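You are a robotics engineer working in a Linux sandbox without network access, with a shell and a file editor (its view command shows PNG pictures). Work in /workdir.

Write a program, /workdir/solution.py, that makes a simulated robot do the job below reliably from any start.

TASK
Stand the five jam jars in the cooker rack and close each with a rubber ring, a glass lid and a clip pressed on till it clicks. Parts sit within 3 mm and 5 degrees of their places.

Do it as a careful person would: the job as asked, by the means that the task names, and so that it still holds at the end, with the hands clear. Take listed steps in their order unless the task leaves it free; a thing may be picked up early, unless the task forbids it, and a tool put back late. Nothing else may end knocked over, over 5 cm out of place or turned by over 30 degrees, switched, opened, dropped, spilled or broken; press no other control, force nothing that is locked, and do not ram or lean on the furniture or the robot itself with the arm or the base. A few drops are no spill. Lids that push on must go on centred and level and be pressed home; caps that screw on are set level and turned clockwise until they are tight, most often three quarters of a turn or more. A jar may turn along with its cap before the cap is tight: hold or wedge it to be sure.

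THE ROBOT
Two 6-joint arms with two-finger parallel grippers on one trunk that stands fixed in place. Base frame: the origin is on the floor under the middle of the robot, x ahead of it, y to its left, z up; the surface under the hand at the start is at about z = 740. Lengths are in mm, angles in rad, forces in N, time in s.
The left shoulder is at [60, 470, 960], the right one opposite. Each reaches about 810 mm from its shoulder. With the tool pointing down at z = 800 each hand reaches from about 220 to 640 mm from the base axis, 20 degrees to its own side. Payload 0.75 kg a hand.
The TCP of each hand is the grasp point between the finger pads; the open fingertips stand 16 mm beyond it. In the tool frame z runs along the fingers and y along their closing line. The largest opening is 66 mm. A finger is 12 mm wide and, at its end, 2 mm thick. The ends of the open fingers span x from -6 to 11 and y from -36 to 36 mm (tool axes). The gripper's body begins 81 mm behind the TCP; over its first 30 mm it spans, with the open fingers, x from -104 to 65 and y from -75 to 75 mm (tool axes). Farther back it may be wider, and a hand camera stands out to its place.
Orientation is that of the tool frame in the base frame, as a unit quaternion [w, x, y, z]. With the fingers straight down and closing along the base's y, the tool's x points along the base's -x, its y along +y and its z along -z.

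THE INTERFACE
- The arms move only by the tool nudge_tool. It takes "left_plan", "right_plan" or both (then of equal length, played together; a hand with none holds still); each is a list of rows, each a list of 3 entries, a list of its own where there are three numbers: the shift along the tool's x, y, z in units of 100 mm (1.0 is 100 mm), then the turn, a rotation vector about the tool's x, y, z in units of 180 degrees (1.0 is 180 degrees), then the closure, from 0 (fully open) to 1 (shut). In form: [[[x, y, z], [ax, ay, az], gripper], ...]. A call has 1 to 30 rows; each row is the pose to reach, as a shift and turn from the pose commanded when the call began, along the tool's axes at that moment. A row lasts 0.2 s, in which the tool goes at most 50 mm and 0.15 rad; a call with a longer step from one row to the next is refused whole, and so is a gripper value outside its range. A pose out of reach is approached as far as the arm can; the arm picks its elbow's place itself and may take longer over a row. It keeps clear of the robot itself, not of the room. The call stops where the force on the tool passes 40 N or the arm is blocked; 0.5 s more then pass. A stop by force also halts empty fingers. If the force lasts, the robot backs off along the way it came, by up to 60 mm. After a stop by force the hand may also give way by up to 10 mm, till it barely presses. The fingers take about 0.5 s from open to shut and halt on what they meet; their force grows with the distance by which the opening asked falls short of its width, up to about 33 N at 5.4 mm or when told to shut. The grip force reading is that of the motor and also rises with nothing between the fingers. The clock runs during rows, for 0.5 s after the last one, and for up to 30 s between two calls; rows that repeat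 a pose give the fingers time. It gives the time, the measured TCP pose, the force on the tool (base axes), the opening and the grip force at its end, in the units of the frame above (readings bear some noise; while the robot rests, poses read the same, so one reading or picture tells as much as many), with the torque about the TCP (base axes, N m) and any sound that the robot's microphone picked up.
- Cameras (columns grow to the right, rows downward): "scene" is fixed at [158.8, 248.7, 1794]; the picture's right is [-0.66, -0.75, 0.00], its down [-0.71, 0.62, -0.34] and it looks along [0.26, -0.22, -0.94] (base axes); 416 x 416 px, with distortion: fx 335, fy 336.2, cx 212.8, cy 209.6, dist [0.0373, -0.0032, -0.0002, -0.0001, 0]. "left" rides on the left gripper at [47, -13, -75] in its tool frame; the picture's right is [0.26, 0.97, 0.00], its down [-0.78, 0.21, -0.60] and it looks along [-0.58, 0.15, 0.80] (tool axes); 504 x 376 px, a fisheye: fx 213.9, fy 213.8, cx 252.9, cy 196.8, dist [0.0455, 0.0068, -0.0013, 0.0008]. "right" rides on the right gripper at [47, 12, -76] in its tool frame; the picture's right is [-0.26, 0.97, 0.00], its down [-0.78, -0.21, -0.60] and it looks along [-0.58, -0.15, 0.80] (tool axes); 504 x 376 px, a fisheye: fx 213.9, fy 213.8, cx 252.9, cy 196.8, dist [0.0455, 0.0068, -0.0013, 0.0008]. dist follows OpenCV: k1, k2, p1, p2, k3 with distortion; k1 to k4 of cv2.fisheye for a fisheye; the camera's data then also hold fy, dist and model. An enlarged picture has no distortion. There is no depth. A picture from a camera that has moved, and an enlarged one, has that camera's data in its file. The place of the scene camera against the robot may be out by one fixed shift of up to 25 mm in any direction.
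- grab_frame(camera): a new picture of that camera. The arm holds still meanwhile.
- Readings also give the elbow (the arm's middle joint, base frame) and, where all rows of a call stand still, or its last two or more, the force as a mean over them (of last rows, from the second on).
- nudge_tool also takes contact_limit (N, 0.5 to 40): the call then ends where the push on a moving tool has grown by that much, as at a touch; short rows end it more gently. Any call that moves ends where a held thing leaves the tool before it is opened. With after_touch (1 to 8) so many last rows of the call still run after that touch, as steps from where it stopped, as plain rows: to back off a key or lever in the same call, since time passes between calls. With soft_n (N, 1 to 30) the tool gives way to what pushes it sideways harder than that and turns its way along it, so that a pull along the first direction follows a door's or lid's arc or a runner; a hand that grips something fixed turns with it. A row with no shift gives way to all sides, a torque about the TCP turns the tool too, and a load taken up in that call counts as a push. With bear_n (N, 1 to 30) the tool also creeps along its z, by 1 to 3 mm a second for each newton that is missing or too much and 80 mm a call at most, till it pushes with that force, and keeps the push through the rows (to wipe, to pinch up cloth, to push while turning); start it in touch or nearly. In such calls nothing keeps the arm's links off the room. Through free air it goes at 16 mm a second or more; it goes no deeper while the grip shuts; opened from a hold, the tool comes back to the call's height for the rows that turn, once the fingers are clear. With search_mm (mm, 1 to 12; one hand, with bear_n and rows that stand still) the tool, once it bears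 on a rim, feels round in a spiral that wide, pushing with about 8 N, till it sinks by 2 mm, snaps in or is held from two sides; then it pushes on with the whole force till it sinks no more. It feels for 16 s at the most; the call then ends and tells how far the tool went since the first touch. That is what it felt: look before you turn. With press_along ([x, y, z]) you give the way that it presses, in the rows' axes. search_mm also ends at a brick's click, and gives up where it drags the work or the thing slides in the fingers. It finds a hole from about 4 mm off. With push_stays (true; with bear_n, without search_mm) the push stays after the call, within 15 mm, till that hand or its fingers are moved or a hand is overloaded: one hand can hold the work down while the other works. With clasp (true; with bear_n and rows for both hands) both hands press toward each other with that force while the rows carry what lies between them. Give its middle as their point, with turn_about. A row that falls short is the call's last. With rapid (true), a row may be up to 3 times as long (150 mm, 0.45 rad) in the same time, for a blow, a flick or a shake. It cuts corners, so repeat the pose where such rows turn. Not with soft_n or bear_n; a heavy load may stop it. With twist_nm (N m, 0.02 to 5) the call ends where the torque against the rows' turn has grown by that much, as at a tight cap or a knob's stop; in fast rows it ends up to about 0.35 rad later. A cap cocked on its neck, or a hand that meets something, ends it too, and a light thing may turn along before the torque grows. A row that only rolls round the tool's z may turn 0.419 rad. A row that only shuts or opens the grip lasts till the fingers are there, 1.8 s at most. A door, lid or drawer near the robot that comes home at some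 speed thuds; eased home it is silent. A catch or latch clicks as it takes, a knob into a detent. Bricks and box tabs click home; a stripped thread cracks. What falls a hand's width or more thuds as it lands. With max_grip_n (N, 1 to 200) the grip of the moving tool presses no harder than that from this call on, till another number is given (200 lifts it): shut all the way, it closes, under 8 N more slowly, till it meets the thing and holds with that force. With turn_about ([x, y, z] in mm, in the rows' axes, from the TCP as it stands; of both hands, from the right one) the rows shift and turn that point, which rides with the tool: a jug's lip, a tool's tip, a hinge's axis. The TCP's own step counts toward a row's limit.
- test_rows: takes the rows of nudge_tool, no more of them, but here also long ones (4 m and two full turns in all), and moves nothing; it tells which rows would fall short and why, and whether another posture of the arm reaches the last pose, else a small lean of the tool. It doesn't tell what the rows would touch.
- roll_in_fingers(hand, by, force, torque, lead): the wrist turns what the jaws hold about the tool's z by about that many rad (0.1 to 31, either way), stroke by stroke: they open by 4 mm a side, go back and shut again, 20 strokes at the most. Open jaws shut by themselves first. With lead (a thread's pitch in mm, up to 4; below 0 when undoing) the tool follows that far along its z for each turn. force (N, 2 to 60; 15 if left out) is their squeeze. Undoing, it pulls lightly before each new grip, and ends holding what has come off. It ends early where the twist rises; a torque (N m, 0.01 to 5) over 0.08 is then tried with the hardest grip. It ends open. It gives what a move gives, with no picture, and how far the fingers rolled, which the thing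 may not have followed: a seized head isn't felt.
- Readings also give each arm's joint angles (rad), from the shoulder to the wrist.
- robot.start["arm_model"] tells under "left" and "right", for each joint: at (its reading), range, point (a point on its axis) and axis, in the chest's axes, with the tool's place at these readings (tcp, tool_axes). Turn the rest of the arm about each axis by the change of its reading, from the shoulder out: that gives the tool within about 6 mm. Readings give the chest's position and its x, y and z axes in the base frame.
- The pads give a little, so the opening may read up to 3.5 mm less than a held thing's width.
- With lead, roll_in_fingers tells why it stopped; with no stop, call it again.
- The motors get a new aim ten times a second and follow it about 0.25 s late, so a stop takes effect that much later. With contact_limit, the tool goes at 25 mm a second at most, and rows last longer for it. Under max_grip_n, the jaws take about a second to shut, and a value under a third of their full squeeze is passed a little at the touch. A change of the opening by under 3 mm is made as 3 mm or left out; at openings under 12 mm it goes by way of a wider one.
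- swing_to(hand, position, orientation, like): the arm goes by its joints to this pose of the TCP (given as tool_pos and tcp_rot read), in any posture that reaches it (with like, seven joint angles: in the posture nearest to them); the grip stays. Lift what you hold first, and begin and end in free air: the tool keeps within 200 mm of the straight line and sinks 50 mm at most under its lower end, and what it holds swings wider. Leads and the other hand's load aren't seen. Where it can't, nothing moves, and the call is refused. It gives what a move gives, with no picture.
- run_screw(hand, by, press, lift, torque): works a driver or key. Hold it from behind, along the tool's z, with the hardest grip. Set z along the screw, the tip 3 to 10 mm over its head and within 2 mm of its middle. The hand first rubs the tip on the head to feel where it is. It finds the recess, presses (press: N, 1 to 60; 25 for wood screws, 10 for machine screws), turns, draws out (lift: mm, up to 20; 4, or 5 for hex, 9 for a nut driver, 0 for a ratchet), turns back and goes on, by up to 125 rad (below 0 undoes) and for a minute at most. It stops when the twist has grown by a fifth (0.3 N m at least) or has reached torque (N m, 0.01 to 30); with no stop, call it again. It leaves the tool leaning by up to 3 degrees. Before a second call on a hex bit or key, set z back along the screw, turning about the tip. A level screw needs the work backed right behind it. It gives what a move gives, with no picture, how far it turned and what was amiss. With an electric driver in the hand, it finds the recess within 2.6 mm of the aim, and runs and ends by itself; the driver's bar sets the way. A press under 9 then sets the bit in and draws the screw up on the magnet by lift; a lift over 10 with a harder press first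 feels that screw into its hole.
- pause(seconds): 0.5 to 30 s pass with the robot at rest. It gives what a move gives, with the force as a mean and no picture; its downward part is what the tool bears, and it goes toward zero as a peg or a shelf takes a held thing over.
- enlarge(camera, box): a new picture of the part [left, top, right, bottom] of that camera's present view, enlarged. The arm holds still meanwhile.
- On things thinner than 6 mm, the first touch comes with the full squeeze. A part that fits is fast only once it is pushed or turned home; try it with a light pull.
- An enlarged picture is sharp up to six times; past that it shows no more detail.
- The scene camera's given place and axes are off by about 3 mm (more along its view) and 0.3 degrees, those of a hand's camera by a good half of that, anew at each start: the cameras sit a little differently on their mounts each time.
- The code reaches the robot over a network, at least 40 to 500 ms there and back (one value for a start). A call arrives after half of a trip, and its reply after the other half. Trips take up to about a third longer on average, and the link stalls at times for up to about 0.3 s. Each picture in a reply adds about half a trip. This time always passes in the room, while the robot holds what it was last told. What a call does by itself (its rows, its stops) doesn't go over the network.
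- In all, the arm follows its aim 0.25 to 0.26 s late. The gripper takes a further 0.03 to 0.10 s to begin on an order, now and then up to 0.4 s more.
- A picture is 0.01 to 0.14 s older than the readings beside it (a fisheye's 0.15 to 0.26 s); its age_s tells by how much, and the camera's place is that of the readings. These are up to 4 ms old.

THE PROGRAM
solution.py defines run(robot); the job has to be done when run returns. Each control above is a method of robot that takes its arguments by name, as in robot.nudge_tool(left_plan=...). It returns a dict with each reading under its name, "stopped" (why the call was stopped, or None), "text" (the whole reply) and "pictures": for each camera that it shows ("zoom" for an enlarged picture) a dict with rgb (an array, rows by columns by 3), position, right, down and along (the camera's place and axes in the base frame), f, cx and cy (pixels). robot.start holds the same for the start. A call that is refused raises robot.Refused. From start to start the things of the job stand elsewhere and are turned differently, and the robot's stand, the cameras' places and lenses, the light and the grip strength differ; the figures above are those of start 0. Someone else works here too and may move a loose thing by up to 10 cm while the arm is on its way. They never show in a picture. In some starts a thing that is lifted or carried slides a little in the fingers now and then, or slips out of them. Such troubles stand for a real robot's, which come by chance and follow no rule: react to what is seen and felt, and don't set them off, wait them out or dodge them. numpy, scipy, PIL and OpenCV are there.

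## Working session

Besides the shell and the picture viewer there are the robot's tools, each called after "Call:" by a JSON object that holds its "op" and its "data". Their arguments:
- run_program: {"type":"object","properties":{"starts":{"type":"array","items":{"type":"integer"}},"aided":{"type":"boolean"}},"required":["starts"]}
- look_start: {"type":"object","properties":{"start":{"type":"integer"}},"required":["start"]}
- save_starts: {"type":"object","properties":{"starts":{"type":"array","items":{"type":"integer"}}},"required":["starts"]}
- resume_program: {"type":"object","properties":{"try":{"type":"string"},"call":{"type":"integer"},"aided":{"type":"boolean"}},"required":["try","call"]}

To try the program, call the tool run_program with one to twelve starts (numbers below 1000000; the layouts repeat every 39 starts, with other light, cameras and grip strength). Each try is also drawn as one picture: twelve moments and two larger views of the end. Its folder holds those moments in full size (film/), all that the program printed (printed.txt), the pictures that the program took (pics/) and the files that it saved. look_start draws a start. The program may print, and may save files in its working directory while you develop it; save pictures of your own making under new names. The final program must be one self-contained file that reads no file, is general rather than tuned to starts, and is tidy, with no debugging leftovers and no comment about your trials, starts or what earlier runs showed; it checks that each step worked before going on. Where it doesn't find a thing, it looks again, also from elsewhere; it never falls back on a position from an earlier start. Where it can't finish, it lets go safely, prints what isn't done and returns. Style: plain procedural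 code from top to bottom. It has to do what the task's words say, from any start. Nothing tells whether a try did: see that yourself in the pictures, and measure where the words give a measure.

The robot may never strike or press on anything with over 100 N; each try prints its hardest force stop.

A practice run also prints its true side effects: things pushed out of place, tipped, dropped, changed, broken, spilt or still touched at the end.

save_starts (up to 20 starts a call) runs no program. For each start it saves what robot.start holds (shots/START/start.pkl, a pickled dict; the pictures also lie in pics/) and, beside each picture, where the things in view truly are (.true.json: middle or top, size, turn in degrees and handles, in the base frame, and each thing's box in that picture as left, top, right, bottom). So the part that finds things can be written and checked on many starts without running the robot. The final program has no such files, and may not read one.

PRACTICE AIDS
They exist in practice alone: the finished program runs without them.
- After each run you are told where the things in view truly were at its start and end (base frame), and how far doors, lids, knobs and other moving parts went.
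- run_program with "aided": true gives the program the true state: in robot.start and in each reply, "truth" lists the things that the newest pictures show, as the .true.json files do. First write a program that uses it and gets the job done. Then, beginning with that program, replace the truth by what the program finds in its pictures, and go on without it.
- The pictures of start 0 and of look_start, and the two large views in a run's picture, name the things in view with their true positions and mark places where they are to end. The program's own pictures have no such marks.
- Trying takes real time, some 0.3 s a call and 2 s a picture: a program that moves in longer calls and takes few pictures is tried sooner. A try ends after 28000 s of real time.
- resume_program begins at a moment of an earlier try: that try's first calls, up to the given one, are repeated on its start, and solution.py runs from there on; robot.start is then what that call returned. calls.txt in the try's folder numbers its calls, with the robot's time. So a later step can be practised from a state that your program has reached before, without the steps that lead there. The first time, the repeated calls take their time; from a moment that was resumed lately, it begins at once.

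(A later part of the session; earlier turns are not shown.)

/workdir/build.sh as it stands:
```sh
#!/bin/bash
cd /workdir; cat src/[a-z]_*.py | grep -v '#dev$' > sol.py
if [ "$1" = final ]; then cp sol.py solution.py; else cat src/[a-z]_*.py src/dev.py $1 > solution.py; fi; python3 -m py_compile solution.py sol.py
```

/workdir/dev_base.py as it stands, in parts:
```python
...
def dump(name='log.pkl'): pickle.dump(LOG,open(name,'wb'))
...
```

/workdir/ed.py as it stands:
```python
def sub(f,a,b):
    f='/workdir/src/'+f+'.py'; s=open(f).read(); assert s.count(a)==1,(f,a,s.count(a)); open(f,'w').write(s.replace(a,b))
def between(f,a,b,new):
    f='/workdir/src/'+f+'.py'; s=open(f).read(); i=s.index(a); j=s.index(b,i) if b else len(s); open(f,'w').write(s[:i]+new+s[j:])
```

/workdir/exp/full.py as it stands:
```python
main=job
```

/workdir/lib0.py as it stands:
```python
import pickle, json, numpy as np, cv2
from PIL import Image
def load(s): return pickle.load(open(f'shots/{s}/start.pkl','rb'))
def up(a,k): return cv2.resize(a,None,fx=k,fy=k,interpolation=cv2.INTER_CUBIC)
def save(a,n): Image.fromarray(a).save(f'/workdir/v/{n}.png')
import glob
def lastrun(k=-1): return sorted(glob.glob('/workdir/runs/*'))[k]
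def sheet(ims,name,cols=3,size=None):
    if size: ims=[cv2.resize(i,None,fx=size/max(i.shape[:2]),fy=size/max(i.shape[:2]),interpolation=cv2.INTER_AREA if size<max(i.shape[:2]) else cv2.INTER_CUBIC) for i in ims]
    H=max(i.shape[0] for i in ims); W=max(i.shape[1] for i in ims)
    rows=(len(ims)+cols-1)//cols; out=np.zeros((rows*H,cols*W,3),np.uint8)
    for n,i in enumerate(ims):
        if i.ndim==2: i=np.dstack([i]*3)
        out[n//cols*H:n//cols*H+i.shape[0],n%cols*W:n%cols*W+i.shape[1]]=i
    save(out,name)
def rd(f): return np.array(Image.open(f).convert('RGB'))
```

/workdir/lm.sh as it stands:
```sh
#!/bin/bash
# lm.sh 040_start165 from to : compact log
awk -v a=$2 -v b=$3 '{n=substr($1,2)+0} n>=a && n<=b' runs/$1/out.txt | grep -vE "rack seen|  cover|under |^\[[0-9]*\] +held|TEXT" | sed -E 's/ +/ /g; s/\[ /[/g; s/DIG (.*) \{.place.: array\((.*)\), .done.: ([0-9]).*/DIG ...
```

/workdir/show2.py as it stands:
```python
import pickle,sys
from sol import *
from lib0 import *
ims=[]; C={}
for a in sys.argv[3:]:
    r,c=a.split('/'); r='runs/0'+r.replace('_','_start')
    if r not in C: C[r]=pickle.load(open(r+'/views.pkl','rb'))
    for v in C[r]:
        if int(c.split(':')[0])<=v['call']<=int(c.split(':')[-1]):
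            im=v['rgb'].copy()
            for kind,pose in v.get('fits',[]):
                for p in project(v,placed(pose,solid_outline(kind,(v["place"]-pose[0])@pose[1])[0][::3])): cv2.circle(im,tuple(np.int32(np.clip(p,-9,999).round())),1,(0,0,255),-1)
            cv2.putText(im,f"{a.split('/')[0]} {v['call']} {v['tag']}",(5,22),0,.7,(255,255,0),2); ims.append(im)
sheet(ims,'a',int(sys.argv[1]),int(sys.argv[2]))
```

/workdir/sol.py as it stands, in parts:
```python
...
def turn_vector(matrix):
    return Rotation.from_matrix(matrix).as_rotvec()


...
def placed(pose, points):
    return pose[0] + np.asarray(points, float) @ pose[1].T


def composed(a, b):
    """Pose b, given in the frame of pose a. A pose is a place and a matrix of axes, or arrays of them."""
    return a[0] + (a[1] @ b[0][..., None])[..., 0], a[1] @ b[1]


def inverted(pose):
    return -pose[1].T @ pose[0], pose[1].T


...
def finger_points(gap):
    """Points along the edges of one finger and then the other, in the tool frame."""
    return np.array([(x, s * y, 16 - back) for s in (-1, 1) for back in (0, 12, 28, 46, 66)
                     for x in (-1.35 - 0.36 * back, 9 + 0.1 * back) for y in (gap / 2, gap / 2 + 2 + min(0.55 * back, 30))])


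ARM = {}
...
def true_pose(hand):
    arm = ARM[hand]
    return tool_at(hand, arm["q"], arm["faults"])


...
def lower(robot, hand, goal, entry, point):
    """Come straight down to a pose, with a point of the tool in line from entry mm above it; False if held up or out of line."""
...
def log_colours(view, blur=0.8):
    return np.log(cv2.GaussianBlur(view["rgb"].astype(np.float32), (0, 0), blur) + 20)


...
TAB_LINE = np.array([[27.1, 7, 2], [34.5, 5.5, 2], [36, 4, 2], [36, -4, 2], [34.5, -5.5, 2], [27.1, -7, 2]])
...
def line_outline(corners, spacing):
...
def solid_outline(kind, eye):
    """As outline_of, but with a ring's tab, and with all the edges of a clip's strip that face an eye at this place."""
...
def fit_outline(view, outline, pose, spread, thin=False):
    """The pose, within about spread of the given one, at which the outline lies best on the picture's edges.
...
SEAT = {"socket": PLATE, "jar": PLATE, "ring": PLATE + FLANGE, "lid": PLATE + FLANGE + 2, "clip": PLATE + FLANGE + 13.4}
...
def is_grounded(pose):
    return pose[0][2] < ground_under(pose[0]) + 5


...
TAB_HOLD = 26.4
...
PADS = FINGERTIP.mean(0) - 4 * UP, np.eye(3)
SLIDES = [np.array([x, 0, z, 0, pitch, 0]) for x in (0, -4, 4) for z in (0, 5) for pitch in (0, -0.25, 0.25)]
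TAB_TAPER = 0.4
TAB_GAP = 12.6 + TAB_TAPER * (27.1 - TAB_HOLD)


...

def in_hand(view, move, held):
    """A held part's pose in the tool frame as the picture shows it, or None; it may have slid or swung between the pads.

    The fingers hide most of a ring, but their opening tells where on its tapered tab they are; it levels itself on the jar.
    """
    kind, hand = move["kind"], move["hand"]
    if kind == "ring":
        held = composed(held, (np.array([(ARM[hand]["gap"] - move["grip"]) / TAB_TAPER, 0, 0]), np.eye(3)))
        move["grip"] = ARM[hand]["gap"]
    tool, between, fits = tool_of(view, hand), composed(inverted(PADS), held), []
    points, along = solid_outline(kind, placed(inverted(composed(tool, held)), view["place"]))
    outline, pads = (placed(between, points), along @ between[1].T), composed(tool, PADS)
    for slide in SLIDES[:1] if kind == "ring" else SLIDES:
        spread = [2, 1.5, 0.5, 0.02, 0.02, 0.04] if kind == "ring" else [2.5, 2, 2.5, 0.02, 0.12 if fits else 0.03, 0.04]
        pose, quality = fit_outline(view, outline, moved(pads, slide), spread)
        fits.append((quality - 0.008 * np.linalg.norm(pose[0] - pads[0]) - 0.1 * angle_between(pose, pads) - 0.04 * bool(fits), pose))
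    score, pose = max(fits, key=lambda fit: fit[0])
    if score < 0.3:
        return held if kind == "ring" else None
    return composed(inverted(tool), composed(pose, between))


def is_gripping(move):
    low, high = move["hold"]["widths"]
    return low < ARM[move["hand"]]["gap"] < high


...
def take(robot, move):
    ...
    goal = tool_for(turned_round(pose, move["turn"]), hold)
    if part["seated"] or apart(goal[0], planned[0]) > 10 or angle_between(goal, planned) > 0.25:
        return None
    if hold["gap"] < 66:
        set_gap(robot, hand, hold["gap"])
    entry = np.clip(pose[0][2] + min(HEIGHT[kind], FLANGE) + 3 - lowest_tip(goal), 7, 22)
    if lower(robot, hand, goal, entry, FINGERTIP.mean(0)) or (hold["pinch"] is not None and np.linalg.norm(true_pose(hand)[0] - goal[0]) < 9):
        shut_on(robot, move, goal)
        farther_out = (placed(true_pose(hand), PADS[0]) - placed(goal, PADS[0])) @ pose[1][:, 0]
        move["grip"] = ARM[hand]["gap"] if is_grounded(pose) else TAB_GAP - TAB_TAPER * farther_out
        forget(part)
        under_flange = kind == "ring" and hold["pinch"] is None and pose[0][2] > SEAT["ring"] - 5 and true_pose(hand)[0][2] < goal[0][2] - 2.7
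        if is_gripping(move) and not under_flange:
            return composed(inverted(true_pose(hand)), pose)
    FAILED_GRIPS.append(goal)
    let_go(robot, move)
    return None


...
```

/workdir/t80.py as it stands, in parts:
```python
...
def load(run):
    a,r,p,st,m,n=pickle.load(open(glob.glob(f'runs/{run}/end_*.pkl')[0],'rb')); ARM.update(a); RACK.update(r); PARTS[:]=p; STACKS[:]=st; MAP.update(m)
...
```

```bash
cd /workdir && cat > t96.py <<'E'
import pickle,numpy as np
import sol
from sol import *
np.set_printoptions(precision=1,suppress=True,linewidth=200)
rows=[r for r in pickle.load(open('ringputs.pkl','rb')) if r['run']>='044']
edge=line_outline(finger_points(0)[[4,0,2,6]],0.1)[0]*[1,0,1]
def contact(held,lo=0,hi=2):
    p=placed(inverted(held),edge); ins=p[(p[:,2]>lo)&(p[:,2]<hi)]
    return ins[:,0].min() if len(ins) else np.nan
C={}; out=[]
for r in rows:
    if r['run'] not in C: C={r['run']:pickle.load(open('runs/'+r['run']+'/views.pkl','rb'))}
    v=[v for v in C[r['run']] if v['call']<r['call'] and any(n[0].lower().startswith('held') for n in v.get('notes',[]))][-1]
    v['fingers']=np.float32(v['fingers'])
    c=contact(r['pick'])
    if not np.isfinite(c): print('nan',r['run'],r['call']); continue
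    prior=composed(r['pick'],(np.array([c-27.1-(12.3-r['gap'])/0.4,0,0]),np.eye(3)))
    tool=v['tool']; between=composed(inverted(PADS),prior)
    points,along=solid_outline('ring',placed(inverted(composed(tool,prior)),v['place']))
    outline,pads=(placed(between,points),along@between[1].T),composed(tool,PADS)
    res=[]
    for spread in ([2,1.5,.5,.02,.02,.04],[1,1.5,.5,.02,.02,.04],[1,1.5,.5,.06,.12,.04]):
        pose,q=fit_outline(v,outline,pads,spread)
        est=composed(inverted(tool),composed(pose,between))
        # where the ring's middle is against the old estimate, in the ring's frame (x toward the hand)
        res.append((q,(est[0]-prior[0])@prior[1],(est[0]-r['seen'][0])@prior[1],np.degrees(turn_vector(prior[1].T@est[1]))))
    out.append(dict(r,res=res,dprior=(prior[0]-r['seen'][0])@prior[1]))
pickle.dump(out,open('ringputs2.pkl','wb'))
E
OMP_NUM_THREADS=1 timeout 570 python3 t96.py; cat > t97.py <<'E'
import pickle,numpy as np
np.set_printoptions(precision=1,suppress=True,linewidth=220)
rows=pickle.load(open('ringputs2.pkl','rb'))
for lean in sorted({r['lean'] for r in rows}):
    R=[r for r in rows if r['lean']==lean]
    if len(R)>3:
        print(lean,len(R),'prior-old',np.mean([r['dprior'] for r in R],0),np.std([r['dprior'] for r in R],0))
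        for k in range(3): print('    q',np.mean([r['res'][k][0] for r in R]).round(2),'corr',np.mean([r['res'][k][1] for r in R],0),np.std([r['res'][k][1] for r in R],0),'tilt',np.mean([r['res'][k][3] for r in R],0),np.std([r['res'][k][3] for r in R],0))
for r in rows:
    if r['cock']: print(r['run'],r['call'],r['lean'],r['gap'],'off-miss',(r['off']-r['miss'])[:2],'miss',r['miss'],'| prior',r['dprior'][:2],*[f" q{x[0]:.2f} {x[2]}" for x in r['res']],r['res'][2][3])
E
python3 t97.py
```

```text
0 40 prior-old [ 0.4  0.2 -0.1] [0.7 1.  0.6]
    q 0.8 corr [-0.5 -0.1  0.1] [0.6 1.  0.5] tilt [-0.   0.1  0.1] [0.2 0.7 1. ]
    q 0.79 corr [-0.5  0.   0.1] [0.5 1.  0.5] tilt [-0.   0.1  0.1] [0.3 0.7 1.1]
    q 0.81 corr [-0.3 -0.3 -0. ] [0.6 1.  1.1] tilt [-0.3 -0.2  0.4] [0.8 1.8 1.1]
8 41 prior-old [-0.1 -0.2 -0.2] [0.4 0.6 0.3]
    q 0.91 corr [0.3 0.1 0.4] [0.4 0.6 0.4] tilt [ 0.1  0.7 -0.2] [0.4 0.6 0.7]
    q 0.91 corr [0.2 0.1 0.3] [0.3 0.6 0.4] tilt [ 0.1  0.6 -0.2] [0.3 0.5 0.7]
    q 0.92 corr [ 0.3 -0.   0.3] [0.4 0.5 0.7] tilt [-0.1  0.7  0. ] [0.6 1.2 0.7]
20 148 prior-old [ 0.2  0.1 -0.1] [0.5 0.7 0.3]
    q 0.88 corr [-0.  -0.1  0.2] [0.5 0.8 0.4] tilt [0.1 0.4 0.1] [0.4 0.5 0.8]
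    q 0.87 corr [-0.  -0.1  0.2] [0.4 0.8 0.4] tilt [0.1 0.4 0. ] [0.4 0.5 0.9]
    q 0.88 corr [-0.  -0.2  0.2] [0.4 0.8 0.8] tilt [-0.   0.4  0.1] [0.7 1.3 0.8]
32 65 prior-old [0.6 0.4 0.2] [0.8 0.8 0.4]
    q 0.89 corr [ 0.1 -0.3  0.1] [0.5 0.8 0.4] tilt [0.1 0.2 0.2] [0.5 0.5 0.7]
    q 0.89 corr [ 0.1 -0.4  0.1] [0.4 0.7 0.3] tilt [0.  0.2 0.1] [0.6 0.5 0.7]
    q 0.88 corr [ 0.1 -0.5  0.1] [0.5 0.8 0.9] tilt [-0.2  0.1  0.4] [0.9 1.6 1. ]
43 21 prior-old [ 1.1  0.3 -0.2] [1.3 0.7 0.7]
    q 0.89 corr [-0.  -0.3  0.2] [0.6 0.6 0.7] tilt [0.3 0.4 0.3] [0.9 0.9 0.7]
    q 0.9 corr [ 0.1 -0.2  0.3] [0.4 0.6 0.9] tilt [0.4 0.5 0.3] [0.8 0.9 0.7]
    q 0.85 corr [ 0.2 -0.2  0.6] [0.5 1.3 1.1] tilt [0.2 1.2 0.3] [1.  1.9 1.3]
044_start159 477 32 11.2 off-miss [1.  0.6] miss [ 0.9 -1.5 -1.1] | prior [ 0.6 -1.1]  q0.88 [ 0.7 -0.2  0.3]  q0.86 [ 0.6 -0.2  0.2]  q0.88 [ 0.7 -0.2  0.3] [ 0.4  0.4 -0.8]
044_start174 2194 0 11.5 off-miss [-4. -9.] miss [-1.  -0.4  2.7] | prior [-2.4  1.3]  q0.39 [-3.4  1.8 -0.8]  q0.39 [-2.9  2.  -0.3]  q0.35 [-1.5 -2.6 -4. ] [-1.6 -5.4  2.5]
045_start278 1318 8 12.5 off-miss [-4.4 -0.1] miss [-2.  -0.5  4.3] | prior [ 0.4 -0.7]  q0.89 [ 1.2 -1.4  0.9]  q0.86 [ 0.3 -0.1  0.3]  q0.91 [ 0.9 -1.5  0.9] [-1.1  1.9  1. ]
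045_start284 373 32 10.1 off-miss [ 3.9 -3.3] miss [-0.5  0.5  3.3] | prior [ 2.7 -0.2]  q0.84 [ 3.7 -0.5 -2.5]  q0.84 [ 3.3 -0.5 -2.5]  q0.76 [ 2.5 -1.5  1.8] [1.1 3.7 0.8]
045_start284 719 20 12.5 off-miss [ 0.7 -0.1] miss [-1.5  0.6  4.4] | prior [0.6 0.7]  q0.89 [0.3 0.1 0.2]  q0.86 [0.2 0.1 0.1]  q0.90 [0.2 0.2 0.2] [-0.3  0.2 -0.3]
045_start284 774 0 12.5 off-miss [-0.5 -0.3] miss [-2.4 -1.1  3.7] | prior [0.1 0.3]  q0.85 [-0.1  0.  -0.1]  q0.85 [-0.1  0.  -0.2]  q0.85 [-0.  -0.1  0.1] [-0.1  0.  -0.6]
045_start285 370 0 12.4 off-miss [-1.8 -1.6] miss [-1.5 -1.2  1.9] | prior [-0.4  2.4]  q0.48 [ 1.6 -0.1  0.7]  q0.48 [-0.5  3.4 -0.5]  q0.62 [ 1.3  1.5 -2.8] [-2.6 -6.1  0.3]
046_start21 352 20 12.6 off-miss [-0.3  0.1] miss [ 0.9 -0.1  2.7] | prior [ 0.8 -0.2]  q0.94 [0.2 0.1 0.2]  q0.93 [0.1 0.2 0.1]  q0.94 [0.3 0.1 0.2] [0.1 0.8 0.2]
046_start21 384 20 10.4 off-miss [ 1.3 -2.4] miss [ 2.1  1.  -1.1] | prior [ 0.8 -0. ]  q0.68 [0.3 0.3 0.4]  q0.67 [0.1 0.1 0.1]  q0.63 [0.1 0.5 0.2] [ 0.6 -1.3 -0.6]
046_start21 471 20 11.2 off-miss [3.6 0.2] miss [-0.2 -1.1  0.3] | prior [ 2.4 -0.3]  q0.82 [0.3 0.4 0.3]  q0.54 [1.6 2.6 0.7]  q0.82 [1.7 0.3 3. ] [-0.7  5.2 -0.1]
046_start22 319 32 11.5 off-miss [2.2 0.1] miss [0.1 0.6 0. ] | prior [1.6 0. ]  q0.93 [ 0.7 -0.4  0.3]  q0.92 [ 0.7 -0.3  0.4]  q0.89 [ 1.2 -0.9  0.7] [-3.5 -0.6  1.9]
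052_start101 587 43 11.4 off-miss [2.5 0.2] miss [-0.1 -0.4  2. ] | prior [ 1.5 -0.1]  q0.91 [ 1.7 -0.3  0.3]  q0.89 [ 1.9 -0.4  0.3]  q0.86 [ 1.5 -0.8  0.4] [-0.2  1.5  0.6]
052_start140 592 43 10.6 off-miss [ 3.4 -0.3] miss [-0.4 -0.4  1.6] | prior [-0.5 -0.1]  q0.92 [-0.2 -0.1 -0.1]  q0.89 [ 0.1 -0.4 -0.1]  q0.91 [ 0.3  0.  -0.1] [0.9 1.9 0.1]
052_start179 514 43 11.1 off-miss [3.2 0.3] miss [ 0.5  0.4 -0.2] | prior [0.4 0.3]  q0.84 [-0.4 -0.6 -0.2]  q0.91 [ 0.1 -0.1  0.9]  q0.76 [ 0.6 -1.6  1.1] [-1.2  2.3  1.8]
052_start42 467 32 10.3 off-miss [ 1.7 -0. ] miss [0.4 0.3 0. ] | prior [0.9 0.2]  q0.92 [ 1.1 -0.1  0.4]  q0.92 [1.1 0.3 0.5]  q0.92 [1.1 0.6 0.6] [ 0.9  0.1 -0.1]
052_start42 1016 32 11.8 off-miss [0.  0.5] miss [ 0.2 -0.1 -0.9] | prior [-0.8  0.8]  q0.95 [-0.  -0.  -0.1]  q0.94 [ 0. -0. -0.]  q0.95 [-0.  -0.   0.1] [-0.7  0.1 -0.2]
052_start48 587 32 10.0 off-miss [4.9 0.6] miss [-1.   1.   1.4] | prior [2.8 1.2]  q0.68 [ 1.9  1.3 -0.1]  q0.68 [2.3 1.2 0.1]  q0.64 [ 2.2  3.9 -2.2] [ 2.1 -3.5 -4.1]
052_start48 618 8 12.3 off-miss [ 1.2 -3.3] miss [0.2 1.5 0.8] | prior [ 1.5 -2. ]  q0.87 [ 2.5 -2.4  0.4]  q0.87 [ 2.3 -2.5  0.2]  q0.89 [ 2.3 -2.3  0.5] [1.9 2.  0.2]
054_start218 482 32 11.8 off-miss [ 1.6 -0.2] miss [ 0.7  0.4 -0.5] | prior [1.3 0.8]  q0.91 [1.  0.  0.5]  q0.90 [ 1.1 -0.   0.5]  q0.86 [ 1.1 -0.2  0.5] [0.1 0.9 0.7]
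054_start218 510 32 11.8 off-miss [0.3 1. ] miss [ 1.1 -1.  -1.7] | prior [ 0.7 -0.1]  q0.92 [ 1.  -0.2  0.5]  q0.94 [ 0.9 -0.1  0.4]  q0.82 [ 0.9 -1.6 -0.8] [ 0.  -1.7  1.5]
054_start218 537 32 11.8 off-miss [1.5 0.3] miss [-2.6  0.3  4.8] | prior [1.  0.3]  q0.94 [0.7 0.2 0.3]  q0.92 [ 0.9 -0.   0.4]  q0.94 [ 0.9 -0.2  0.4] [0.1 0.1 0.2]
054_start218 564 43 10.7 off-miss [1.8 0.9] miss [ 1.3  0.9 -2.5] | prior [1.9 2. ]  q0.90 [2.6 2.  1.6]  q0.93 [2.5 1.6 1.6]  q0.93 [2.4 1.3 1.7] [0.2 1.6 0.9]
054_start218 593 43 12.2 off-miss [ 2.6 -0.3] miss [-0.1  1.6  1.8] | prior [ 2.3 -1. ]  q0.90 [ 1.3 -0.1  0.4]  q0.92 [ 1.7 -0.5  0.4]  q0.92 [ 1.6 -0.5  0.4] [-1.5 -1.3 -0.3]
054_start218 678 43 12.2 off-miss [1.6 0.8] miss [ 0.2 -0.4  1.3] | prior [1.9 0.1]  q0.98 [ 2.  -0.1  0.4]  q0.98 [ 2.  -0.1  0.4]  q0.96 [ 1.9 -0.3  0.5] [0.6 0.6 0.5]
054_start218 705 43 11.1 off-miss [3.4 0.5] miss [0.3 0.1 0.1] | prior [ 1.9 -0.3]  q0.92 [ 1.9 -0.6  0.5]  q0.92 [ 1.8 -0.4  0.4]  q0.89 [ 1.6 -0.7  0.4] [-0.   1.1  0.1]
054_start52 432 43 10.7 off-miss [ 4.5 -2.6] miss [-0.3 -0.3  1.2] | prior [ 3.8 -1.1]  q0.83 [ 4.2 -1.6 -4.2]  q0.74 [ 4.1 -2.3 -4.2]  q0.64 [4.5 1.4 0.7] [ 3.5  5.3 -3.2]
054_start52 579 43 10.0 off-miss [ 4.8 -1.7] miss [-1.2  0.3  3.1] | prior [1.9 0.2]  q0.77 [1.3 0.8 0.2]  q0.81 [1.4 0.6 0.2]  q0.46 [ 0.7  3.1 -0.5] [ 0.4 -1.1 -1.7]
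054_start87 398 20 12.4 off-miss [ 0.8 -0.1] miss [-2.2 -0.5  4.6] | prior [ 0.4 -0.3]  q0.95 [ 0.3 -0.   0.2]  q0.96 [0.2 0.  0.2]  q0.96 [-0.1 -0.1  0. ] [-0.1  0.4 -0.1]
```

```bash
cd /workdir && ./lm.sh 054_start52 709 2201 130 | grep -vE "gentle|stray 0.[0-2]" | grep -vE "^\[[0-9]+\] (sight (ring|lid|jar) (1\.0|0\.9|0\.8).*deg \[0. 0. 0.\]|down True)" | tail -n +1 | cut -c1-120
```

```text
[709] STOP stopped (left hand): the held thing left the tool; the commanded pose is now the measured one
[709] PUT FAILED 0.0
[714] stray 0.94 [504.5 -18. 743.5]
[725] DIG ring [504.5 -16.1 744.8] stack [512.6, -84.1, 748. ] done 2
[725] MOVE ring right 20 32 3.52 [512.6 -84.1 808. ] -> [427.9 -52.6 808. ] seat
[733] MOVE ring right 20 32 3.84 [512.8 -84.4 807.9] -> [427.9 -52.6 808. ] seat
[741] MOVE ring right 20 32 3.51 [512.3 -84. 808.4] -> [427.9 -52.6 808. ] seat
[751] grip ring 11.6 miss [-0.2 0.5 0.4] F [-1.9 -1.9 3.3] 13.05
[766] MOVE jar right 20 66 3.35 [512.6 -84.1 748. ] -> [330. -20. 740.] relay
[777] grip jar 54.7 miss [-0.9 -0.9 -1.4] F [0.3 0.3 4. ] 54.7
[791] MOVE ring right 48 17 17.82 [504.5 -16.1 744.8] -> [410. -160. 746.] relay
[805] grip ring 4.4 miss [0.8 1.2 2.6] F [5.9 3.5 3.4] 4.4
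[806] STOP stopped in row 6 (right hand): the held thing left the tool; the commanded pose is now the measured one
[806] PUT FAILED 0.0
[813] stray 0.96 [506.1 -16.8 747.2]
[822] MOVE ring right 43 17 17.11 [505.8 -17.1 747.2] -> [410. -160. 746.] relay
[832] grip ring 4.2 miss [1.5 0.1 3.2] F [-2.4 -1.5 2.7] 4.2
[833] STOP stopped in row 6 (right hand): the held thing left the tool; the commanded pose is now the measured one
[833] PUT FAILED 0.0
[840] stray 0.96 [506.1 -18.4 746.2]
[849] MOVE ring right 43 17 16.61 [505.7 -18.7 746.5] -> [410. -160. 746.] relay
[860] grip ring 4.4 miss [1.4 1. 2.3] F [-0.4 -0.7 3. ] 4.4
[874] MOVE jar right 20 66 0.17 [330.8 -17.5 740. ] -> [512.6 -84.1 748. ] seat
[881] upset jar 0.0 [-3.9 2.5 0.4] deg [-0.5 -3.3 0. ]
[881] sight jar 0.0 [-0.8 -0.6 -0.4] deg [0. 0. -75.]
[889] MOVE jar right 20 66 0.22 [320. -76.9 740.1] -> [512.6 -84.1 748. ] seat
[900] grip jar 54.7 miss [-0.2 -0.6 0.2] F [0.1 0.7 5.3] 54.7
[916] MOVE ring right 20 32 0.27 [428.3 -51.2 808.2] -> [511.9 -84.1 808. ] seat
[927] grip ring 11.6 miss [-0.2 0.1 0.2] F [-1. -1.4 1.6] 12.79
[929] STOP stopped in row 4 (right hand): the held thing left the tool; the commanded pose is now the measured one
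[929] PUT FAILED 0.0
[934] stray 0.94 [511.9 -3.5 749.7]
[943] DIG ring [511.9 -3.3 748.3] stack [521.2, 59.8, 748. ] done 1
[943] MOVE jar left 20 66 3.27 [521.2 59.8 748. ] -> [610. 520. 740.] relay
[955] grip jar 54.9 miss [0.3 -0.3 -0.6] F [-0.8 0.7 3.2] 54.9
[967] sight jar 0.76 [-2. -0. -0.1] deg [0. 0. 30.]
[967] MOVE ring left 32 17 14.3 [511.9 -3.3 748.3] -> [590. 340. 746.] relay
[978] grip ring 4.4 miss [0.6 -0.4 2.7] F [-5.9 5.4 4.4] 4.4
[991] MOVE jar left 20 66 0.14 [608. 520. 739.9] -> [521.2 59.8 748. ] seat
[996] sight jar 0.76 [-0.6 0.1 -0.1] deg [0. 0. 30.]
[1003] grip jar 54.9 miss [0.5 0.2 -0.7] F [0. -0.3 3.4] 54.9
[1017] MOVE ring left 20 32 2.61 [587.6 335.8 740.4] -> [521.3 59.7 808. ] seat
[1031] grip ring 12.0 miss [1.3 0.6 1.3] F [-5.7 1.3 2.5] 12.0
[1049] MOVE ring right 0 32 3.25 [408.5 -160.2 739.9] -> [511.9 -84.1 808. ] seat
[1062] grip ring 12.5 miss [0.1 -0.7 1.8] F [-4.1 -4.4 8.1] 12.5
[1077] MOVE ring right 32 17 8.57 [700.7 -217.5 741.4] -> [410. -160. 746.] relay
[1088] grip ring 4.9 miss [1.3 0. 2.3] F [-7.5 -3.2 3.5] 4.9
[1102] MOVE ring right 8 32 4.82 [411.1 -160. 740. ] -> [427.9 -52.6 808. ] seat
[1114] grip ring 12.5 miss [0.6 0.5 0.9] F [-1.5 -1.2 6.2] 12.5
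[1130] kept state
[1130] MOVE lid left 20 66 0.29 [315.2 61.4 740. ] -> [520.4 61.3 810. ] seat
[1142] grip lid 54.5 miss [0.2 -0.8 1.5] F [-1.8 1.8 2.9] 54.5
[1156] sight lid 0.92 [-1. -0.3 0.5] deg [0. 0. 90.]
[1156] MOVE lid right 32 66 0.75 [425. -389.5 740. ] -> [570.5 -17.1 810. ] seat
[1169] grip lid 54.5 miss [0. -0.3 0.2] F [-3.4 -1.3 2.4] 54.5
[1177] GONE
[1177] PUT FAILED 54.5
[1194] MOVE ring left 32 32 2.48 [570.5 -17.1 808. ] -> [570.5 -17.1 808. ] seat
[1200] sight ring 0.89 [-22.4 18.6 -22.3] deg [55.8 65.5 -0.2]
[1206] DIG ring [548. 1.5 785.7] stack [570.5, -17.1, 748. ] done 1
[1206] MOVE jar left 32 66 9.95 [570.5 -17.1 748. ] -> [610. 440. 740.] relay
[1212] sight jar 0.75 [-0.4 0.5 -0. ] deg [0. 0. 0.]
[1219] grip jar 54.7 miss [-0. -0.2 -2.3] F [-0.4 0.4 4.1] 54.7
[1234] sight jar 0.76 [0.3 -1.8 0.3] deg [0. 0. 135.]
[1238] stray 0.62 [539. 5.7 749.4]
[1249] DIG ring [533.9 11.7 762.5] stack [519.1, 61.6, 748. ] done 3
[1249] MOVE lid left 20 66 3.4 [519.1 61.6 810. ] -> [570. 280. 740.] relay
[1260] grip lid 54.5 miss [1.1 0.6 -1.1] F [0.5 -0.4 3.2] 13.01
[1275] sight lid 0.82 [-0.1 0.5 0. ] deg [-0. -0. -105.]
[1275] MOVE ring left 20 32 7.84 [519.1 61.6 808. ] -> [330. 0. 746.] relay
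[1288] grip ring 12.0 miss [0.1 -0.7 2. ] F [-1.3 1.2 2.4] 12.56
[1290] STOP stopped in row 4 (left hand): the held thing left the tool; the commanded pose is now the measured one
[1290] PUT FAILED 0.0
[1295] stray 0.82 [516.1 56.4 808.8]
[1306] MOVE ring left 20 32 7.88 [516.5 55.1 807.6] -> [330. 0. 746.] relay
[1312] sight ring 0.94 [-1. 1.8 3.2] deg [6.5 -7. 0.2]
[1318] grip ring 12.2 miss [0.6 -1.1 0.6] F [0.2 -0.3 2.6] 12.42
[1331] MOVE jar left 20 66 3.36 [519.1 61.6 748. ] -> [530. 200. 740.] relay
[1336] sight jar 0.79 [-0.3 0.2 -0.6] deg [0. 0. -73.6]
[1342] grip jar 54.9 miss [-0.7 0.1 -0.1] F [0.7 -0.8 3.5] 54.9
[1355] MOVE ring left 20 17 8.8 [533.9 11.7 762.5] -> [550. 500. 746.] relay
[1366] grip ring 6.2 miss [0.2 -0.4 -0.4] F [-1.8 1.4 1. ] 12.69
[1379] MOVE jar left 43 66 1.48 [531.8 199.3 740. ] -> [570.5 -17.1 748. ] seat
[1390] grip jar 55.1 miss [0.4 0. -0.5] F [-1.6 0.8 1.7] 55.1
[1404] sight jar 0.84 [0.9 -1.1 0.2] deg [0. 0. -45.]
[1404] MOVE jar left 20 66 0.16 [610.3 438.2 740.3] -> [519.1 61.6 748. ] seat
[1409] sight jar 0.78 [0.1 -0.1 -0.5] deg [0. 0. 135.]
[1417] grip jar 54.9 miss [-1.7 1. -0.5] F [0.7 -0.2 2.9] 54.9
[1431] sight jar 0.74 [1.2 -0.7 -0. ] deg [0. 0. 135.]
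[1431] MOVE ring left 20 32 2.66 [329.3 1.1 740.4] -> [522.3 60.2 808. ] seat
[1443] grip ring 11.1 miss [1.8 -0.9 1.6] F [1.9 -3.4 -0.2] 11.1
[1455] STOP stopped in row 5 (left hand): the held thing left the tool; the commanded pose is now the measured one
[1455] down False miss [-3.5 2.1 -1.2] F [-5.4 4.2 0.8] 0.0
[1456] PUT FAILED 0.0
[1461] stray 0.43 [476.1 63.4 856.7]
[1472] MOVE ring right 32 32 3.0 [526.6 64.3 808.7] -> [522.3 60.2 808. ] seat
[1476] sight ring 0.99 [-1.8 0.2 3.7] deg [-5.4 8.1 0.1]
[1484] grip ring 12.3 miss [1. 0. 0.4] F [-4.2 -4. 0.8] 13.02
[1500] MOVE ring left 20 32 18.45 [551.3 498.3 740.3] -> [610. 440. 746.] relay
[1516] grip ring 12.2 miss [1.6 0.1 1.8] F [-2.8 -0.1 2.9] 12.2
[1531] MOVE ring left 20 17 18.44 [610.2 438.6 740.3] -> [330. -60. 746.] relay
[1543] grip ring 0.0 miss [2.9 -0.3 6.4] F [2.4 0.3 -1.9] 0.0
[1543] NOT GRIPPED [2.9 -0.3 6.4] F [2.4 0.3 -1.9]
[1550] stray 0.96 [614.1 437.9 735.2]
[1561] MOVE ring left 20 17 18.43 [612.4 437.9 739.9] -> [330. -60. 746.] relay
[1573] grip ring 4.3 miss [0.5 0.3 2.8] F [-8.2 0.1 9.2] 4.3
[1588] MOVE ring left 20 32 18.8 [327.5 -56.1 740.1] -> [610. 420. 746.] relay
[1599] grip ring 11.6 miss [1.2 -0.6 1.5] F [-3.3 7.3 2.6] 11.6
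[1613] MOVE ring left 20 32 18.53 [611.1 418.5 740.2] -> [330. 0. 746.] relay
[1625] grip ring 12.0 miss [0.6 -0.9 1.6] F [-5.4 0.6 3. ] 12.0
[1638] MOVE ring left 20 17 18.7 [329.3 1.9 740.3] -> [610. 420. 746.] relay
[1650] grip ring 4.4 miss [0.6 -1.9 2.6] F [-0.6 1. 2.6] 4.4
[1655] STOP stopped in row 7 (left hand): the held thing left the tool; the commanded pose is now the measured one
[1655] PUT FAILED 0.0
[1665] stray 0.96 [616.6 431.7 739.6]
[1676] MOVE ring left 20 17 18.57 [617. 432.1 740.1] -> [330. -60. 746.] relay
[1690] grip ring 4.4 miss [1.5 0.6 2.6] F [-7.1 0.3 5.2] 4.4
[1703] MOVE ring left 20 17 18.51 [331. -61.7 740.8] -> [610. 420. 746.] relay
[1717] grip ring 4.4 miss [2.5 0.9 2.5] F [-2.4 6.4 4.2] 4.4
[1720] STOP stopped (left hand): the held thing left the tool; the commanded pose is now the measured one
[1720] PUT FAILED 0.0
[1732] stray 0.97 [554.7 177.3 741.4]
[1743] MOVE ring left 20 17 20.34 [555. 177. 740.7] -> [610. 420. 746.] relay
[1757] grip ring 4.4 miss [1.1 1.1 2.1] F [-5.4 3.9 4.9] 4.4
[1761] STOP stopped in row 1 (left hand): the held thing left the tool; the commanded pose is now the measured one
[1761] PUT FAILED 0.0
[1769] stray 0.97 [605.9 490.1 738.1]
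[1780] MOVE lid left 20 66 0.2 [569.9 280.5 740. ] -> [521.6 61.9 810. ] seat
[1791] grip lid 54.5 miss [1.1 -0.5 -0.3] F [-2.7 0.8 1.9] 54.5
[1805] sight lid 0.93 [0.8 -1.6 0.5] deg [-0. -0. -105.]
[1805] MOVE lid right 20 66 0.33 [426.8 -249.7 740. ] -> [433.7 39.4 810. ] seat
[1819] grip lid 54.6 miss [2.2 0.8 1.1] F [-1.4 -1.4 1.5] 54.6
[1828] down False miss [-1.4 -3.3 4.9] F [-4.7 -6.7 0.3] 54.7
[1841] sight lid 0.92 [-2.3 0.9 0.2] deg [0. 0. 105.]
[1841] MOVE lid right 20 66 0.3 [426.7 -387.7 739.4] -> [510.9 -84.2 810. ] seat
[1853] grip lid 54.9 miss [1.5 0.3 0.9] F [-2.6 -1.2 1.9] 54.9
[1866] sight lid 0.84 [0.3 0.7 0.1] deg [0. 0. 120.]
[1866] MOVE lid right 20 66 0.35 [317.7 -145.4 740. ] -> [429.6 -49.3 810. ] seat
[1876] grip lid 54.9 miss [1.6 1.6 1.1] F [-2. -2.3 3.2] 54.9
[1889] MOVE clip left -40 66 0.6 [358.2 446.3 740. ] -> [522.9 54.1 821.4] seat
[1896] sight clip 0.92 [-0.6 0.4 1. ] deg [0. 0. -0.1]
[1902] grip clip 61.1 miss [1.3 0.3 -0.4] F [-3.8 -1.2 3.6] 61.1
[1920] press 18 F [-1.1 0.9 16.4] moved [-0.2 -0.4 -1.8] 0.38 ['heard: snap']
[1924] left clip 0.87 [-0.7 0.1 0.9] deg [-0.7 -0.1 0.3]
[1924] MOVE clip left 32 17 4.99 [466. 353.2 740. ] -> [330. -140. 740.] relay
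[1931] sight clip 0.9 [-0.4 -0.4 0.3] deg [0. 0. 0.2]
[1937] grip clip 1.2 miss [-0.1 0.2 1.2] F [-5. 1.3 3.3] 1.2
[1952] sight clip 0.98 [0.8 -1.5 0.2] deg [0. 0. 1.9]
[1952] MOVE clip right -40 66 0.89 [330.8 -141.5 740.2] -> [509.2 -76.3 821.4] seat
[1959] sight clip 0.94 [0.4 -0.2 0.4] deg [0. 0. -0.1]
[1966] grip clip 61.2 miss [-0.3 0.5 0.5] F [-1.5 -1.2 1.5] 61.2
[1988] press 34 F [-0.8 -1. 26.5] moved [-0.3 -0.1 -1.7] 0.54 ['heard: snap']
[1992] left clip 0.9 [0.1 0.3 1. ] deg [0.3 0. -0.7]
[1992] MOVE clip left -40 66 3.37 [442.9 181.1 740. ] -> [438.1 39.4 821.4] seat
[1999] sight clip 0.91 [-0.7 1. 0.9] deg [0. 0. 0.5]
[2005] grip clip 61.1 miss [0.1 -0.6 -0.5] F [-2.3 3.1 1.9] 61.1
[2027] press 34 F [-0.1 1.8 25.9] moved [0.5 -0.8 -1.4] 0.46 ['heard: snap']
[2031] left clip 0.85 [1.2 -0.4 1. ] deg [0.2 -0.6 0.4]
[2031] MOVE clip left 20 17 4.49 [622.1 209.9 740. ] -> [410. 360. 740.] relay
[2038] sight clip 0.89 [-0.9 0.4 0.2] deg [0. 0. 0.2]
[2047] grip clip 1.3 miss [0.7 -0.3 1.1] F [-0.5 0.4 1.7] 1.3
[2060] sight clip 0.93 [0. -2.4 0.6] deg [0. 0. 4.3]
[2060] MOVE clip left -40 66 0.83 [410. 357.6 740.6] -> [436.6 -49.1 821.4] seat
[2065] sight clip 0.94 [0.2 -0.4 -0.1] deg [0. 0. 0.4]
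[2071] grip clip 61.2 miss [0.6 0.1 1.3] F [-1.2 0.2 4. ] 61.2
[2091] press 22 F [-2. 1.8 19.9] moved [0.7 -1.3 -1.4] 0.49 ['heard: snap']
[2095] left clip 0.88 [-1. 0.4 0.6] deg [0.3 -0.6 -0.6]
[2095] MOVE ring left 20 17 18.33 [605.1 489.6 740. ] -> [590. 280. 746.] relay
[2108] grip ring 4.4 miss [1.8 3.1 3.2] F [-5.1 0.7 6.6] 4.4
[2121] MOVE ring left 20 17 18.35 [590.6 279.4 740.4] -> [530. 220. 746.] relay
[2133] STOP stopped in row 1 (left hand): the force on the tool passed its limit at 40 N (the readings are from after th
[2133] grip ring 5.3 miss [3.1 3.6 3.3] F [1.4 -0.6 7.3] 5.3
[2146] MOVE ring left 0 32 18.28 [526. 220.5 740.2] -> [510. 360. 746.] relay
[2157] grip ring 12.5 miss [1.1 -0.4 2. ] F [-2.8 1.2 5.1] 12.5
[2173] MOVE ring left 0 32 18.58 [512.5 359.5 740.3] -> [490. 440. 746.] relay
[2185] grip ring 12.3 miss [-0.8 -3.7 2.1] F [-3.2 -0.8 6.9] 12.3
[2199] MOVE ring left 8 17 18.67 [489.8 441.5 740.3] -> [550. 380. 746.] relay
[2201] Traceback (most recent call last):
[2201] kept end
[2201] real 3465.81 cpu 331.47
[2201] DONE [1, 4, 4, 4, 4]
```

```bash
cd /workdir && cat lg.py; python3 lg.py 54_52/l/2125:2136 | cut -c1-220; sed -n '2128,2137p' runs/054_start52/calls.txt | cut -c1-260;  OMP_NUM_THREADS=1 timeout 300 python3 show2.py 4 400 54_52/2110:2150 54_52/960:1020
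```

```text
import pickle,sys,numpy as np
np.set_printoptions(precision=1,suppress=True,linewidth=200)
for a in sys.argv[1:]:
    r,h,c=a.split('/'); lo,hi=map(int,c.split(':')); L=pickle.load(open('runs/0'+r.replace('_','_start')+'/log.pkl','rb')); h={'l':'left','r':'right'}[h]; print(a)
    for e in L:
        if lo<=e['call']<=hi: r=e['rep']; print(e['call'],e['n'][:5],np.array(r[h+'_tool_pos']),np.array(r[h+'_force']),r[h+'_finger_gap'],r['time'])
54_52/l/2125:2136
2125 nudge [589.2 250.4 804.4] [ 0.9 -0.7  1.3] 66.0 3153.2
2127 nudge [587.7 251.  802.2] [-1.9  0.7  0.9] 17.0 3155.5
2128 nudge [588.2 252.1 780.2] [-3.7  1.8  1.5] 17.0 3157.2
2129 nudge [587.7 251.6 772.3] [-5.1  2.6  2.2] 17.0 3158.6
2130 nudge [588.7 251.  765.8] [-5.3  2.9  2.5] 17.0 3160.0
2131 nudge [593.7 247.8 761.7] [-1.5  1.2  1. ] 17.0 3161.7
2132 nudge [592.7 249.  759.5] [ 4.  -1.4  5. ] 16.9 3163.1
2133 nudge [592.4 254.4 760.4] [-4.5  1.1  1. ] 5.3 3164.0
2134 nudge [601.  250.8 810.4] [ 2.4 -1.3 -2.8] 4.3 3166.0
2135 nudge [599.8 251.6 901.6] [-0.9  0.3 -3.4] 4.2 3168.1
2136 swing [524.5 187.6 887.5] [ 5.3 -4.  -1.1] 4.2 3169.1
2128 3157.2 s nudge_tool
2129 3158.6 s nudge_tool
2130 3160.0 s nudge_tool
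2131 3161.7 s nudge_tool
2132 3163.1 s nudge_tool
2133 3164.0 s nudge_tool
2134 3166.0 s nudge_tool
2135 3168.1 s nudge_tool
2136 3169.1 s swing_to
2137 3169.9 s nudge_tool
```

View /workdir/v/a.png

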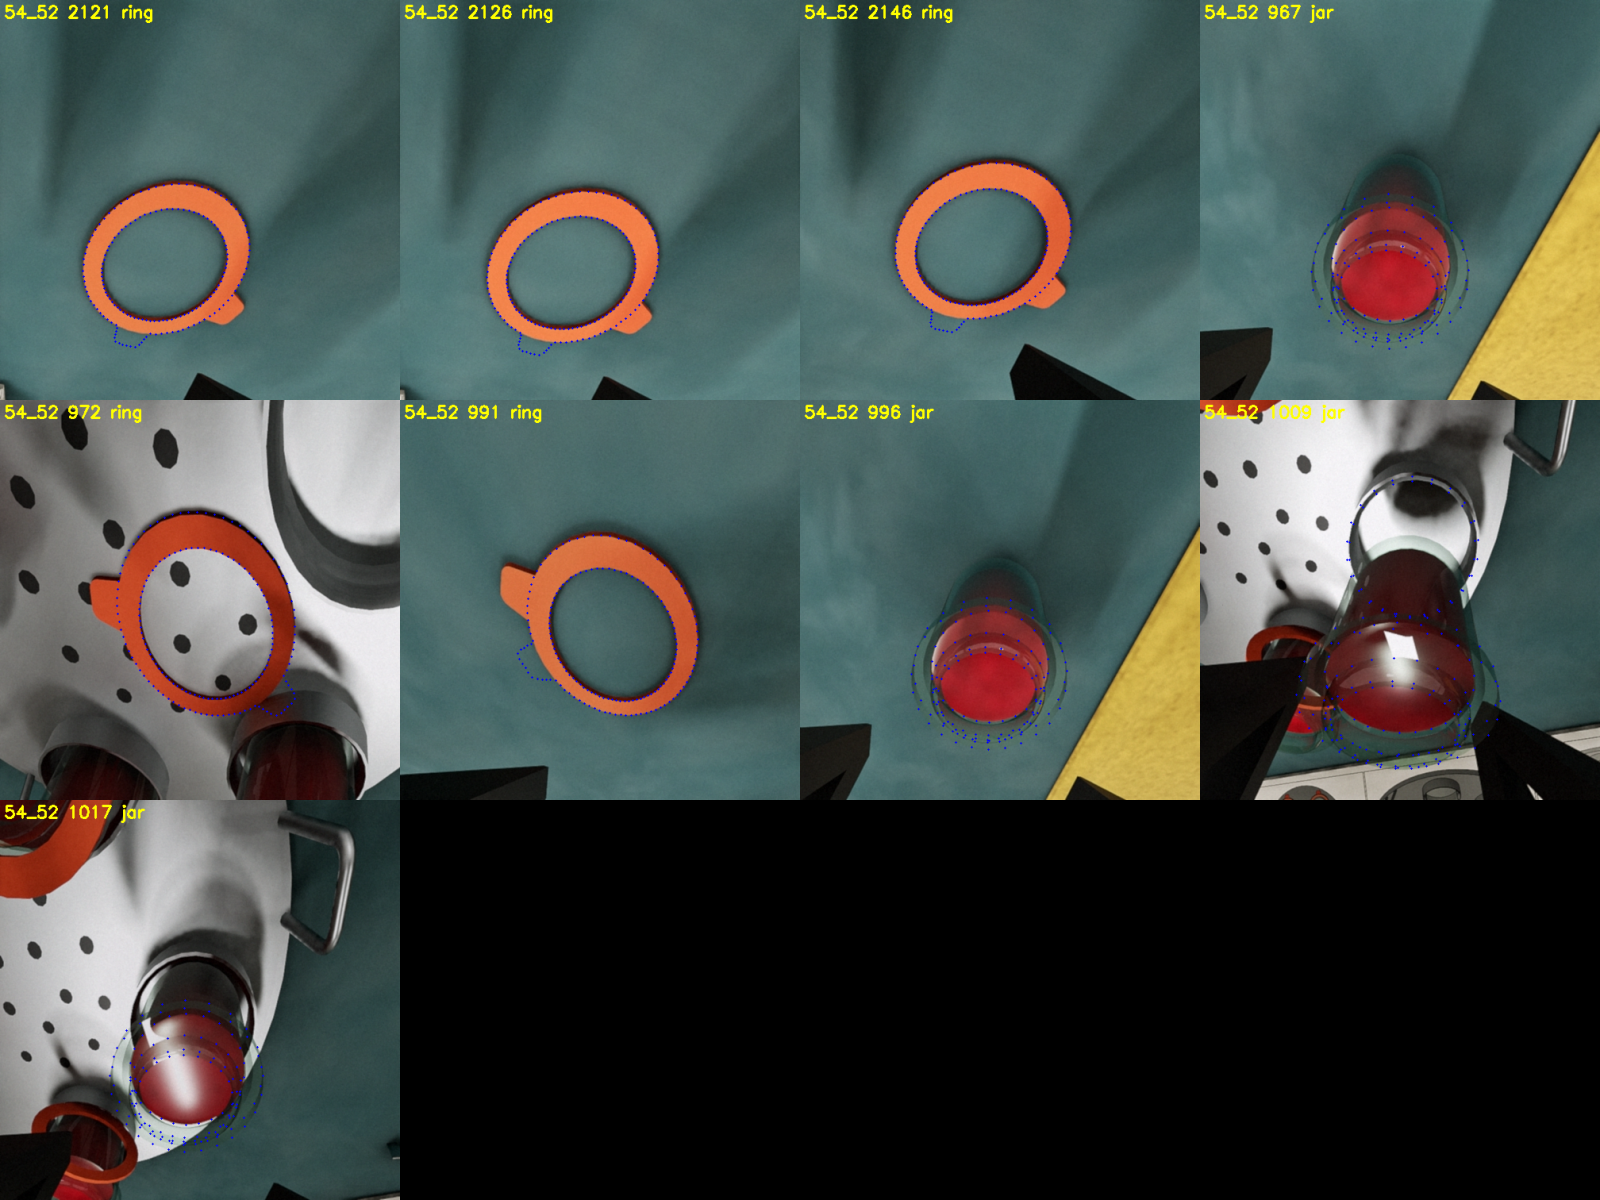

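```bash
cd /workdir && cp -r src src_old10 && cat ed.py && cat > e93.py <<'E'
from ed import *
sub('f_job','''TAB_TAPER = 0.4
TAB_GAP = 12.6 + TAB_TAPER * (27.1 - TAB_HOLD)
''','''TAB_TAPER = 0.4
''')
sub('f_job','''def in_hand(view, move, held):''','''def tab_gap(held):
    """What the opening reads on a ring with this pose in the tool frame: its tab's width at the fingers' inner edge."""
    edge = placed(inverted(held), line_outline(finger_points(0)[[4, 0, 2, 6]], 0.2)[0])
    inner = edge[np.argmin(edge[:, 0] + 5 * abs(edge[:, 2] - 1))]
    return 12.3 + TAB_TAPER * (TAB_LINE[0, 0] - inner[0])


def in_hand(view, move, held):''')
sub('f_job','spread = [2, 1.5, 0.5, 0.02, 0.02, 0.04] if','spread = [1.2, 1.5, 0.5, 0.02, 0.02, 0.04] if')
sub('f_job','''        farther_out = (placed(true_pose(hand), PADS[0]) - placed(goal, PADS[0])) @ pose[1][:, 0]
        move["grip"] = ARM[hand]["gap"] if is_grounded(pose) else TAB_GAP - TAB_TAPER * farther_out
''','''        held = composed(inverted(true_pose(hand)), pose)
        move["grip"] = ARM[hand]["gap"] if is_grounded(pose) else tab_gap(held)
''')
sub('f_job','''        under_flange = kind == "ring" and hold["pinch"] is None and pose[0][2] > SEAT["ring"] - 5 and true_pose(hand)[0][2] < goal[0][2] - 2.7
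        if is_gripping(move) and not under_flange:
            return composed(inverted(true_pose(hand)), pose)
''','''        under_flange = kind == "ring" and abs(pose[0][2] - SEAT["ring"]) < 2.5 and true_pose(hand)[0][2] < goal[0][2] - 2.7
        if is_gripping(move) and not under_flange:
            return held
''')
E
python3 e93.py && ./build.sh exp/full.py && cat > t98.py <<'E'
import pickle,numpy as np
from sol import *
from lib0 import *
ims=[]
V=pickle.load(open('runs/054_start218/views.pkl','rb'))
for v in V:
    if 887<=v['call']<=899 or 1445<v['call']<1470:
        c=log_colours(v,1.0); r,g,b=np.moveaxis(c,-1,0)
        m=(g-r>0.07)&(g-r<0.24)&(g-b>0.02)&(g>4.7)
        im=v['rgb'].copy(); im[m]=(255,0,255); ims+=[v['rgb'],im]
        if v['call']==899:
            for p in ((750,680),(730,690),(710,700),(770,745),(860,600),(640,560)):
                x=int((p[0]-450)/450*im.shape[1]); y=int((p[1]-450)/450*im.shape[0]); print(p,c[y,x].round(2),(c[y,x,1]-c[y,x,0]).round(2),(c[y,x,1]-c[y,x,2]).round(2),im.shape)
sheet(ims,'a',6,300)
E
OMP_NUM_THREADS=1 python3 t98.py; cat exp/rackdrop.py exp/resend.py
```

```text
def sub(f,a,b):
    f='/workdir/src/'+f+'.py'; s=open(f).read(); assert s.count(a)==1,(f,a,s.count(a)); open(f,'w').write(s.replace(a,b))
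def between(f,a,b,new):
    f='/workdir/src/'+f+'.py'; s=open(f).read(); i=s.index(a); j=s.index(b,i) if b else len(s); open(f,'w').write(s[:i]+new+s[j:])
(750, 680) [5.25 5.37 5.28] 0.12 0.09 (504, 504, 3)
(730, 690) [5.25 5.37 5.29] 0.12 0.08 (504, 504, 3)
(710, 700) [5.26 5.38 5.29] 0.12 0.08 (504, 504, 3)
(770, 745) [5.39 5.47 5.42] 0.08 0.05 (504, 504, 3)
(860, 600) [4.56 4.81 4.8 ] 0.26 0.02 (504, 504, 3)
(640, 560) [4.94 4.9  4.86] -0.03 0.05 (504, 504, 3)
# test of the recovery: parts are let go over the rack
CAP[0]=2400
RNG=np.random.default_rng(); PLAN={}; PENDING=[None]
_carry=carry_out; _fit=fit_on
def carry_out(robot,move):
    k=move['kind']; PLAN[k][0]+=bool(move['stack']) and not any(s['tries']>1 for s in STACKS); PENDING[0]=move['stack'] and PLAN[k][0] in PLAN[k][1]
    if PENDING[0]: PLAN[k][1].discard(PLAN[k][0])
    r=_carry(robot,move); PENDING[0]=None; return r
def fit_on(robot,move,held):
    if not PENDING[0]: return _fit(robot,move,held)
    hand=move['hand']; goal=composed(move['end'],inverted(held))
    for _ in range(30):
        to=RACK['centre']+RNG.uniform(*WHERE[move['kind']])*flat(RNG.uniform(0,7)); g=(goal[0]+at_height(to-move['end'][0],0),goal[1]); g=raised(g,RNG.uniform(50,80))
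        if joint_margin(hand,joints_to_reach(hand,g))>0.03 and min(apart(to,s['place']) for s in STACKS)>28: break
    travel(robot,hand,g); say('INJECT',to); set_gap(robot,hand,ARM[hand]['gap']+9); set_gap(robot,hand,0); return None
def fill_rack(robot):
    for _ in range(2):
        while unfinished := [stack for stack in STACKS if stack["done"] < UPTO and stack["tries"] < MOST_TRIES]:
            work_on(robot, min(unfinished, key=precedence))
        for stack in STACKS: stack["tries"] = 0
def main(robot):
    for k,n in DROPS.items(): PLAN[k]=[0,set(RNG.choice(np.arange(1,6),n,replace=False))]
    job(robot)
DROPS=dict(jar=0,ring=2,lid=1,clip=0); UPTO=3; WHERE=dict(jar=(0,90),ring=(10,95),lid=(0,45),clip=(0,90))
import glob
CAP[0]=3000
def main(robot):
    restore(robot,glob.glob('/workdir/runs/'+RUN+'/end_*.pkl')[0]); take_readings(robot.start)
    for s in STACKS: s['tries']=0
    fill_rack(robot)
    for hand in SIDE: park(robot,hand)
RUN='042_start241'
```

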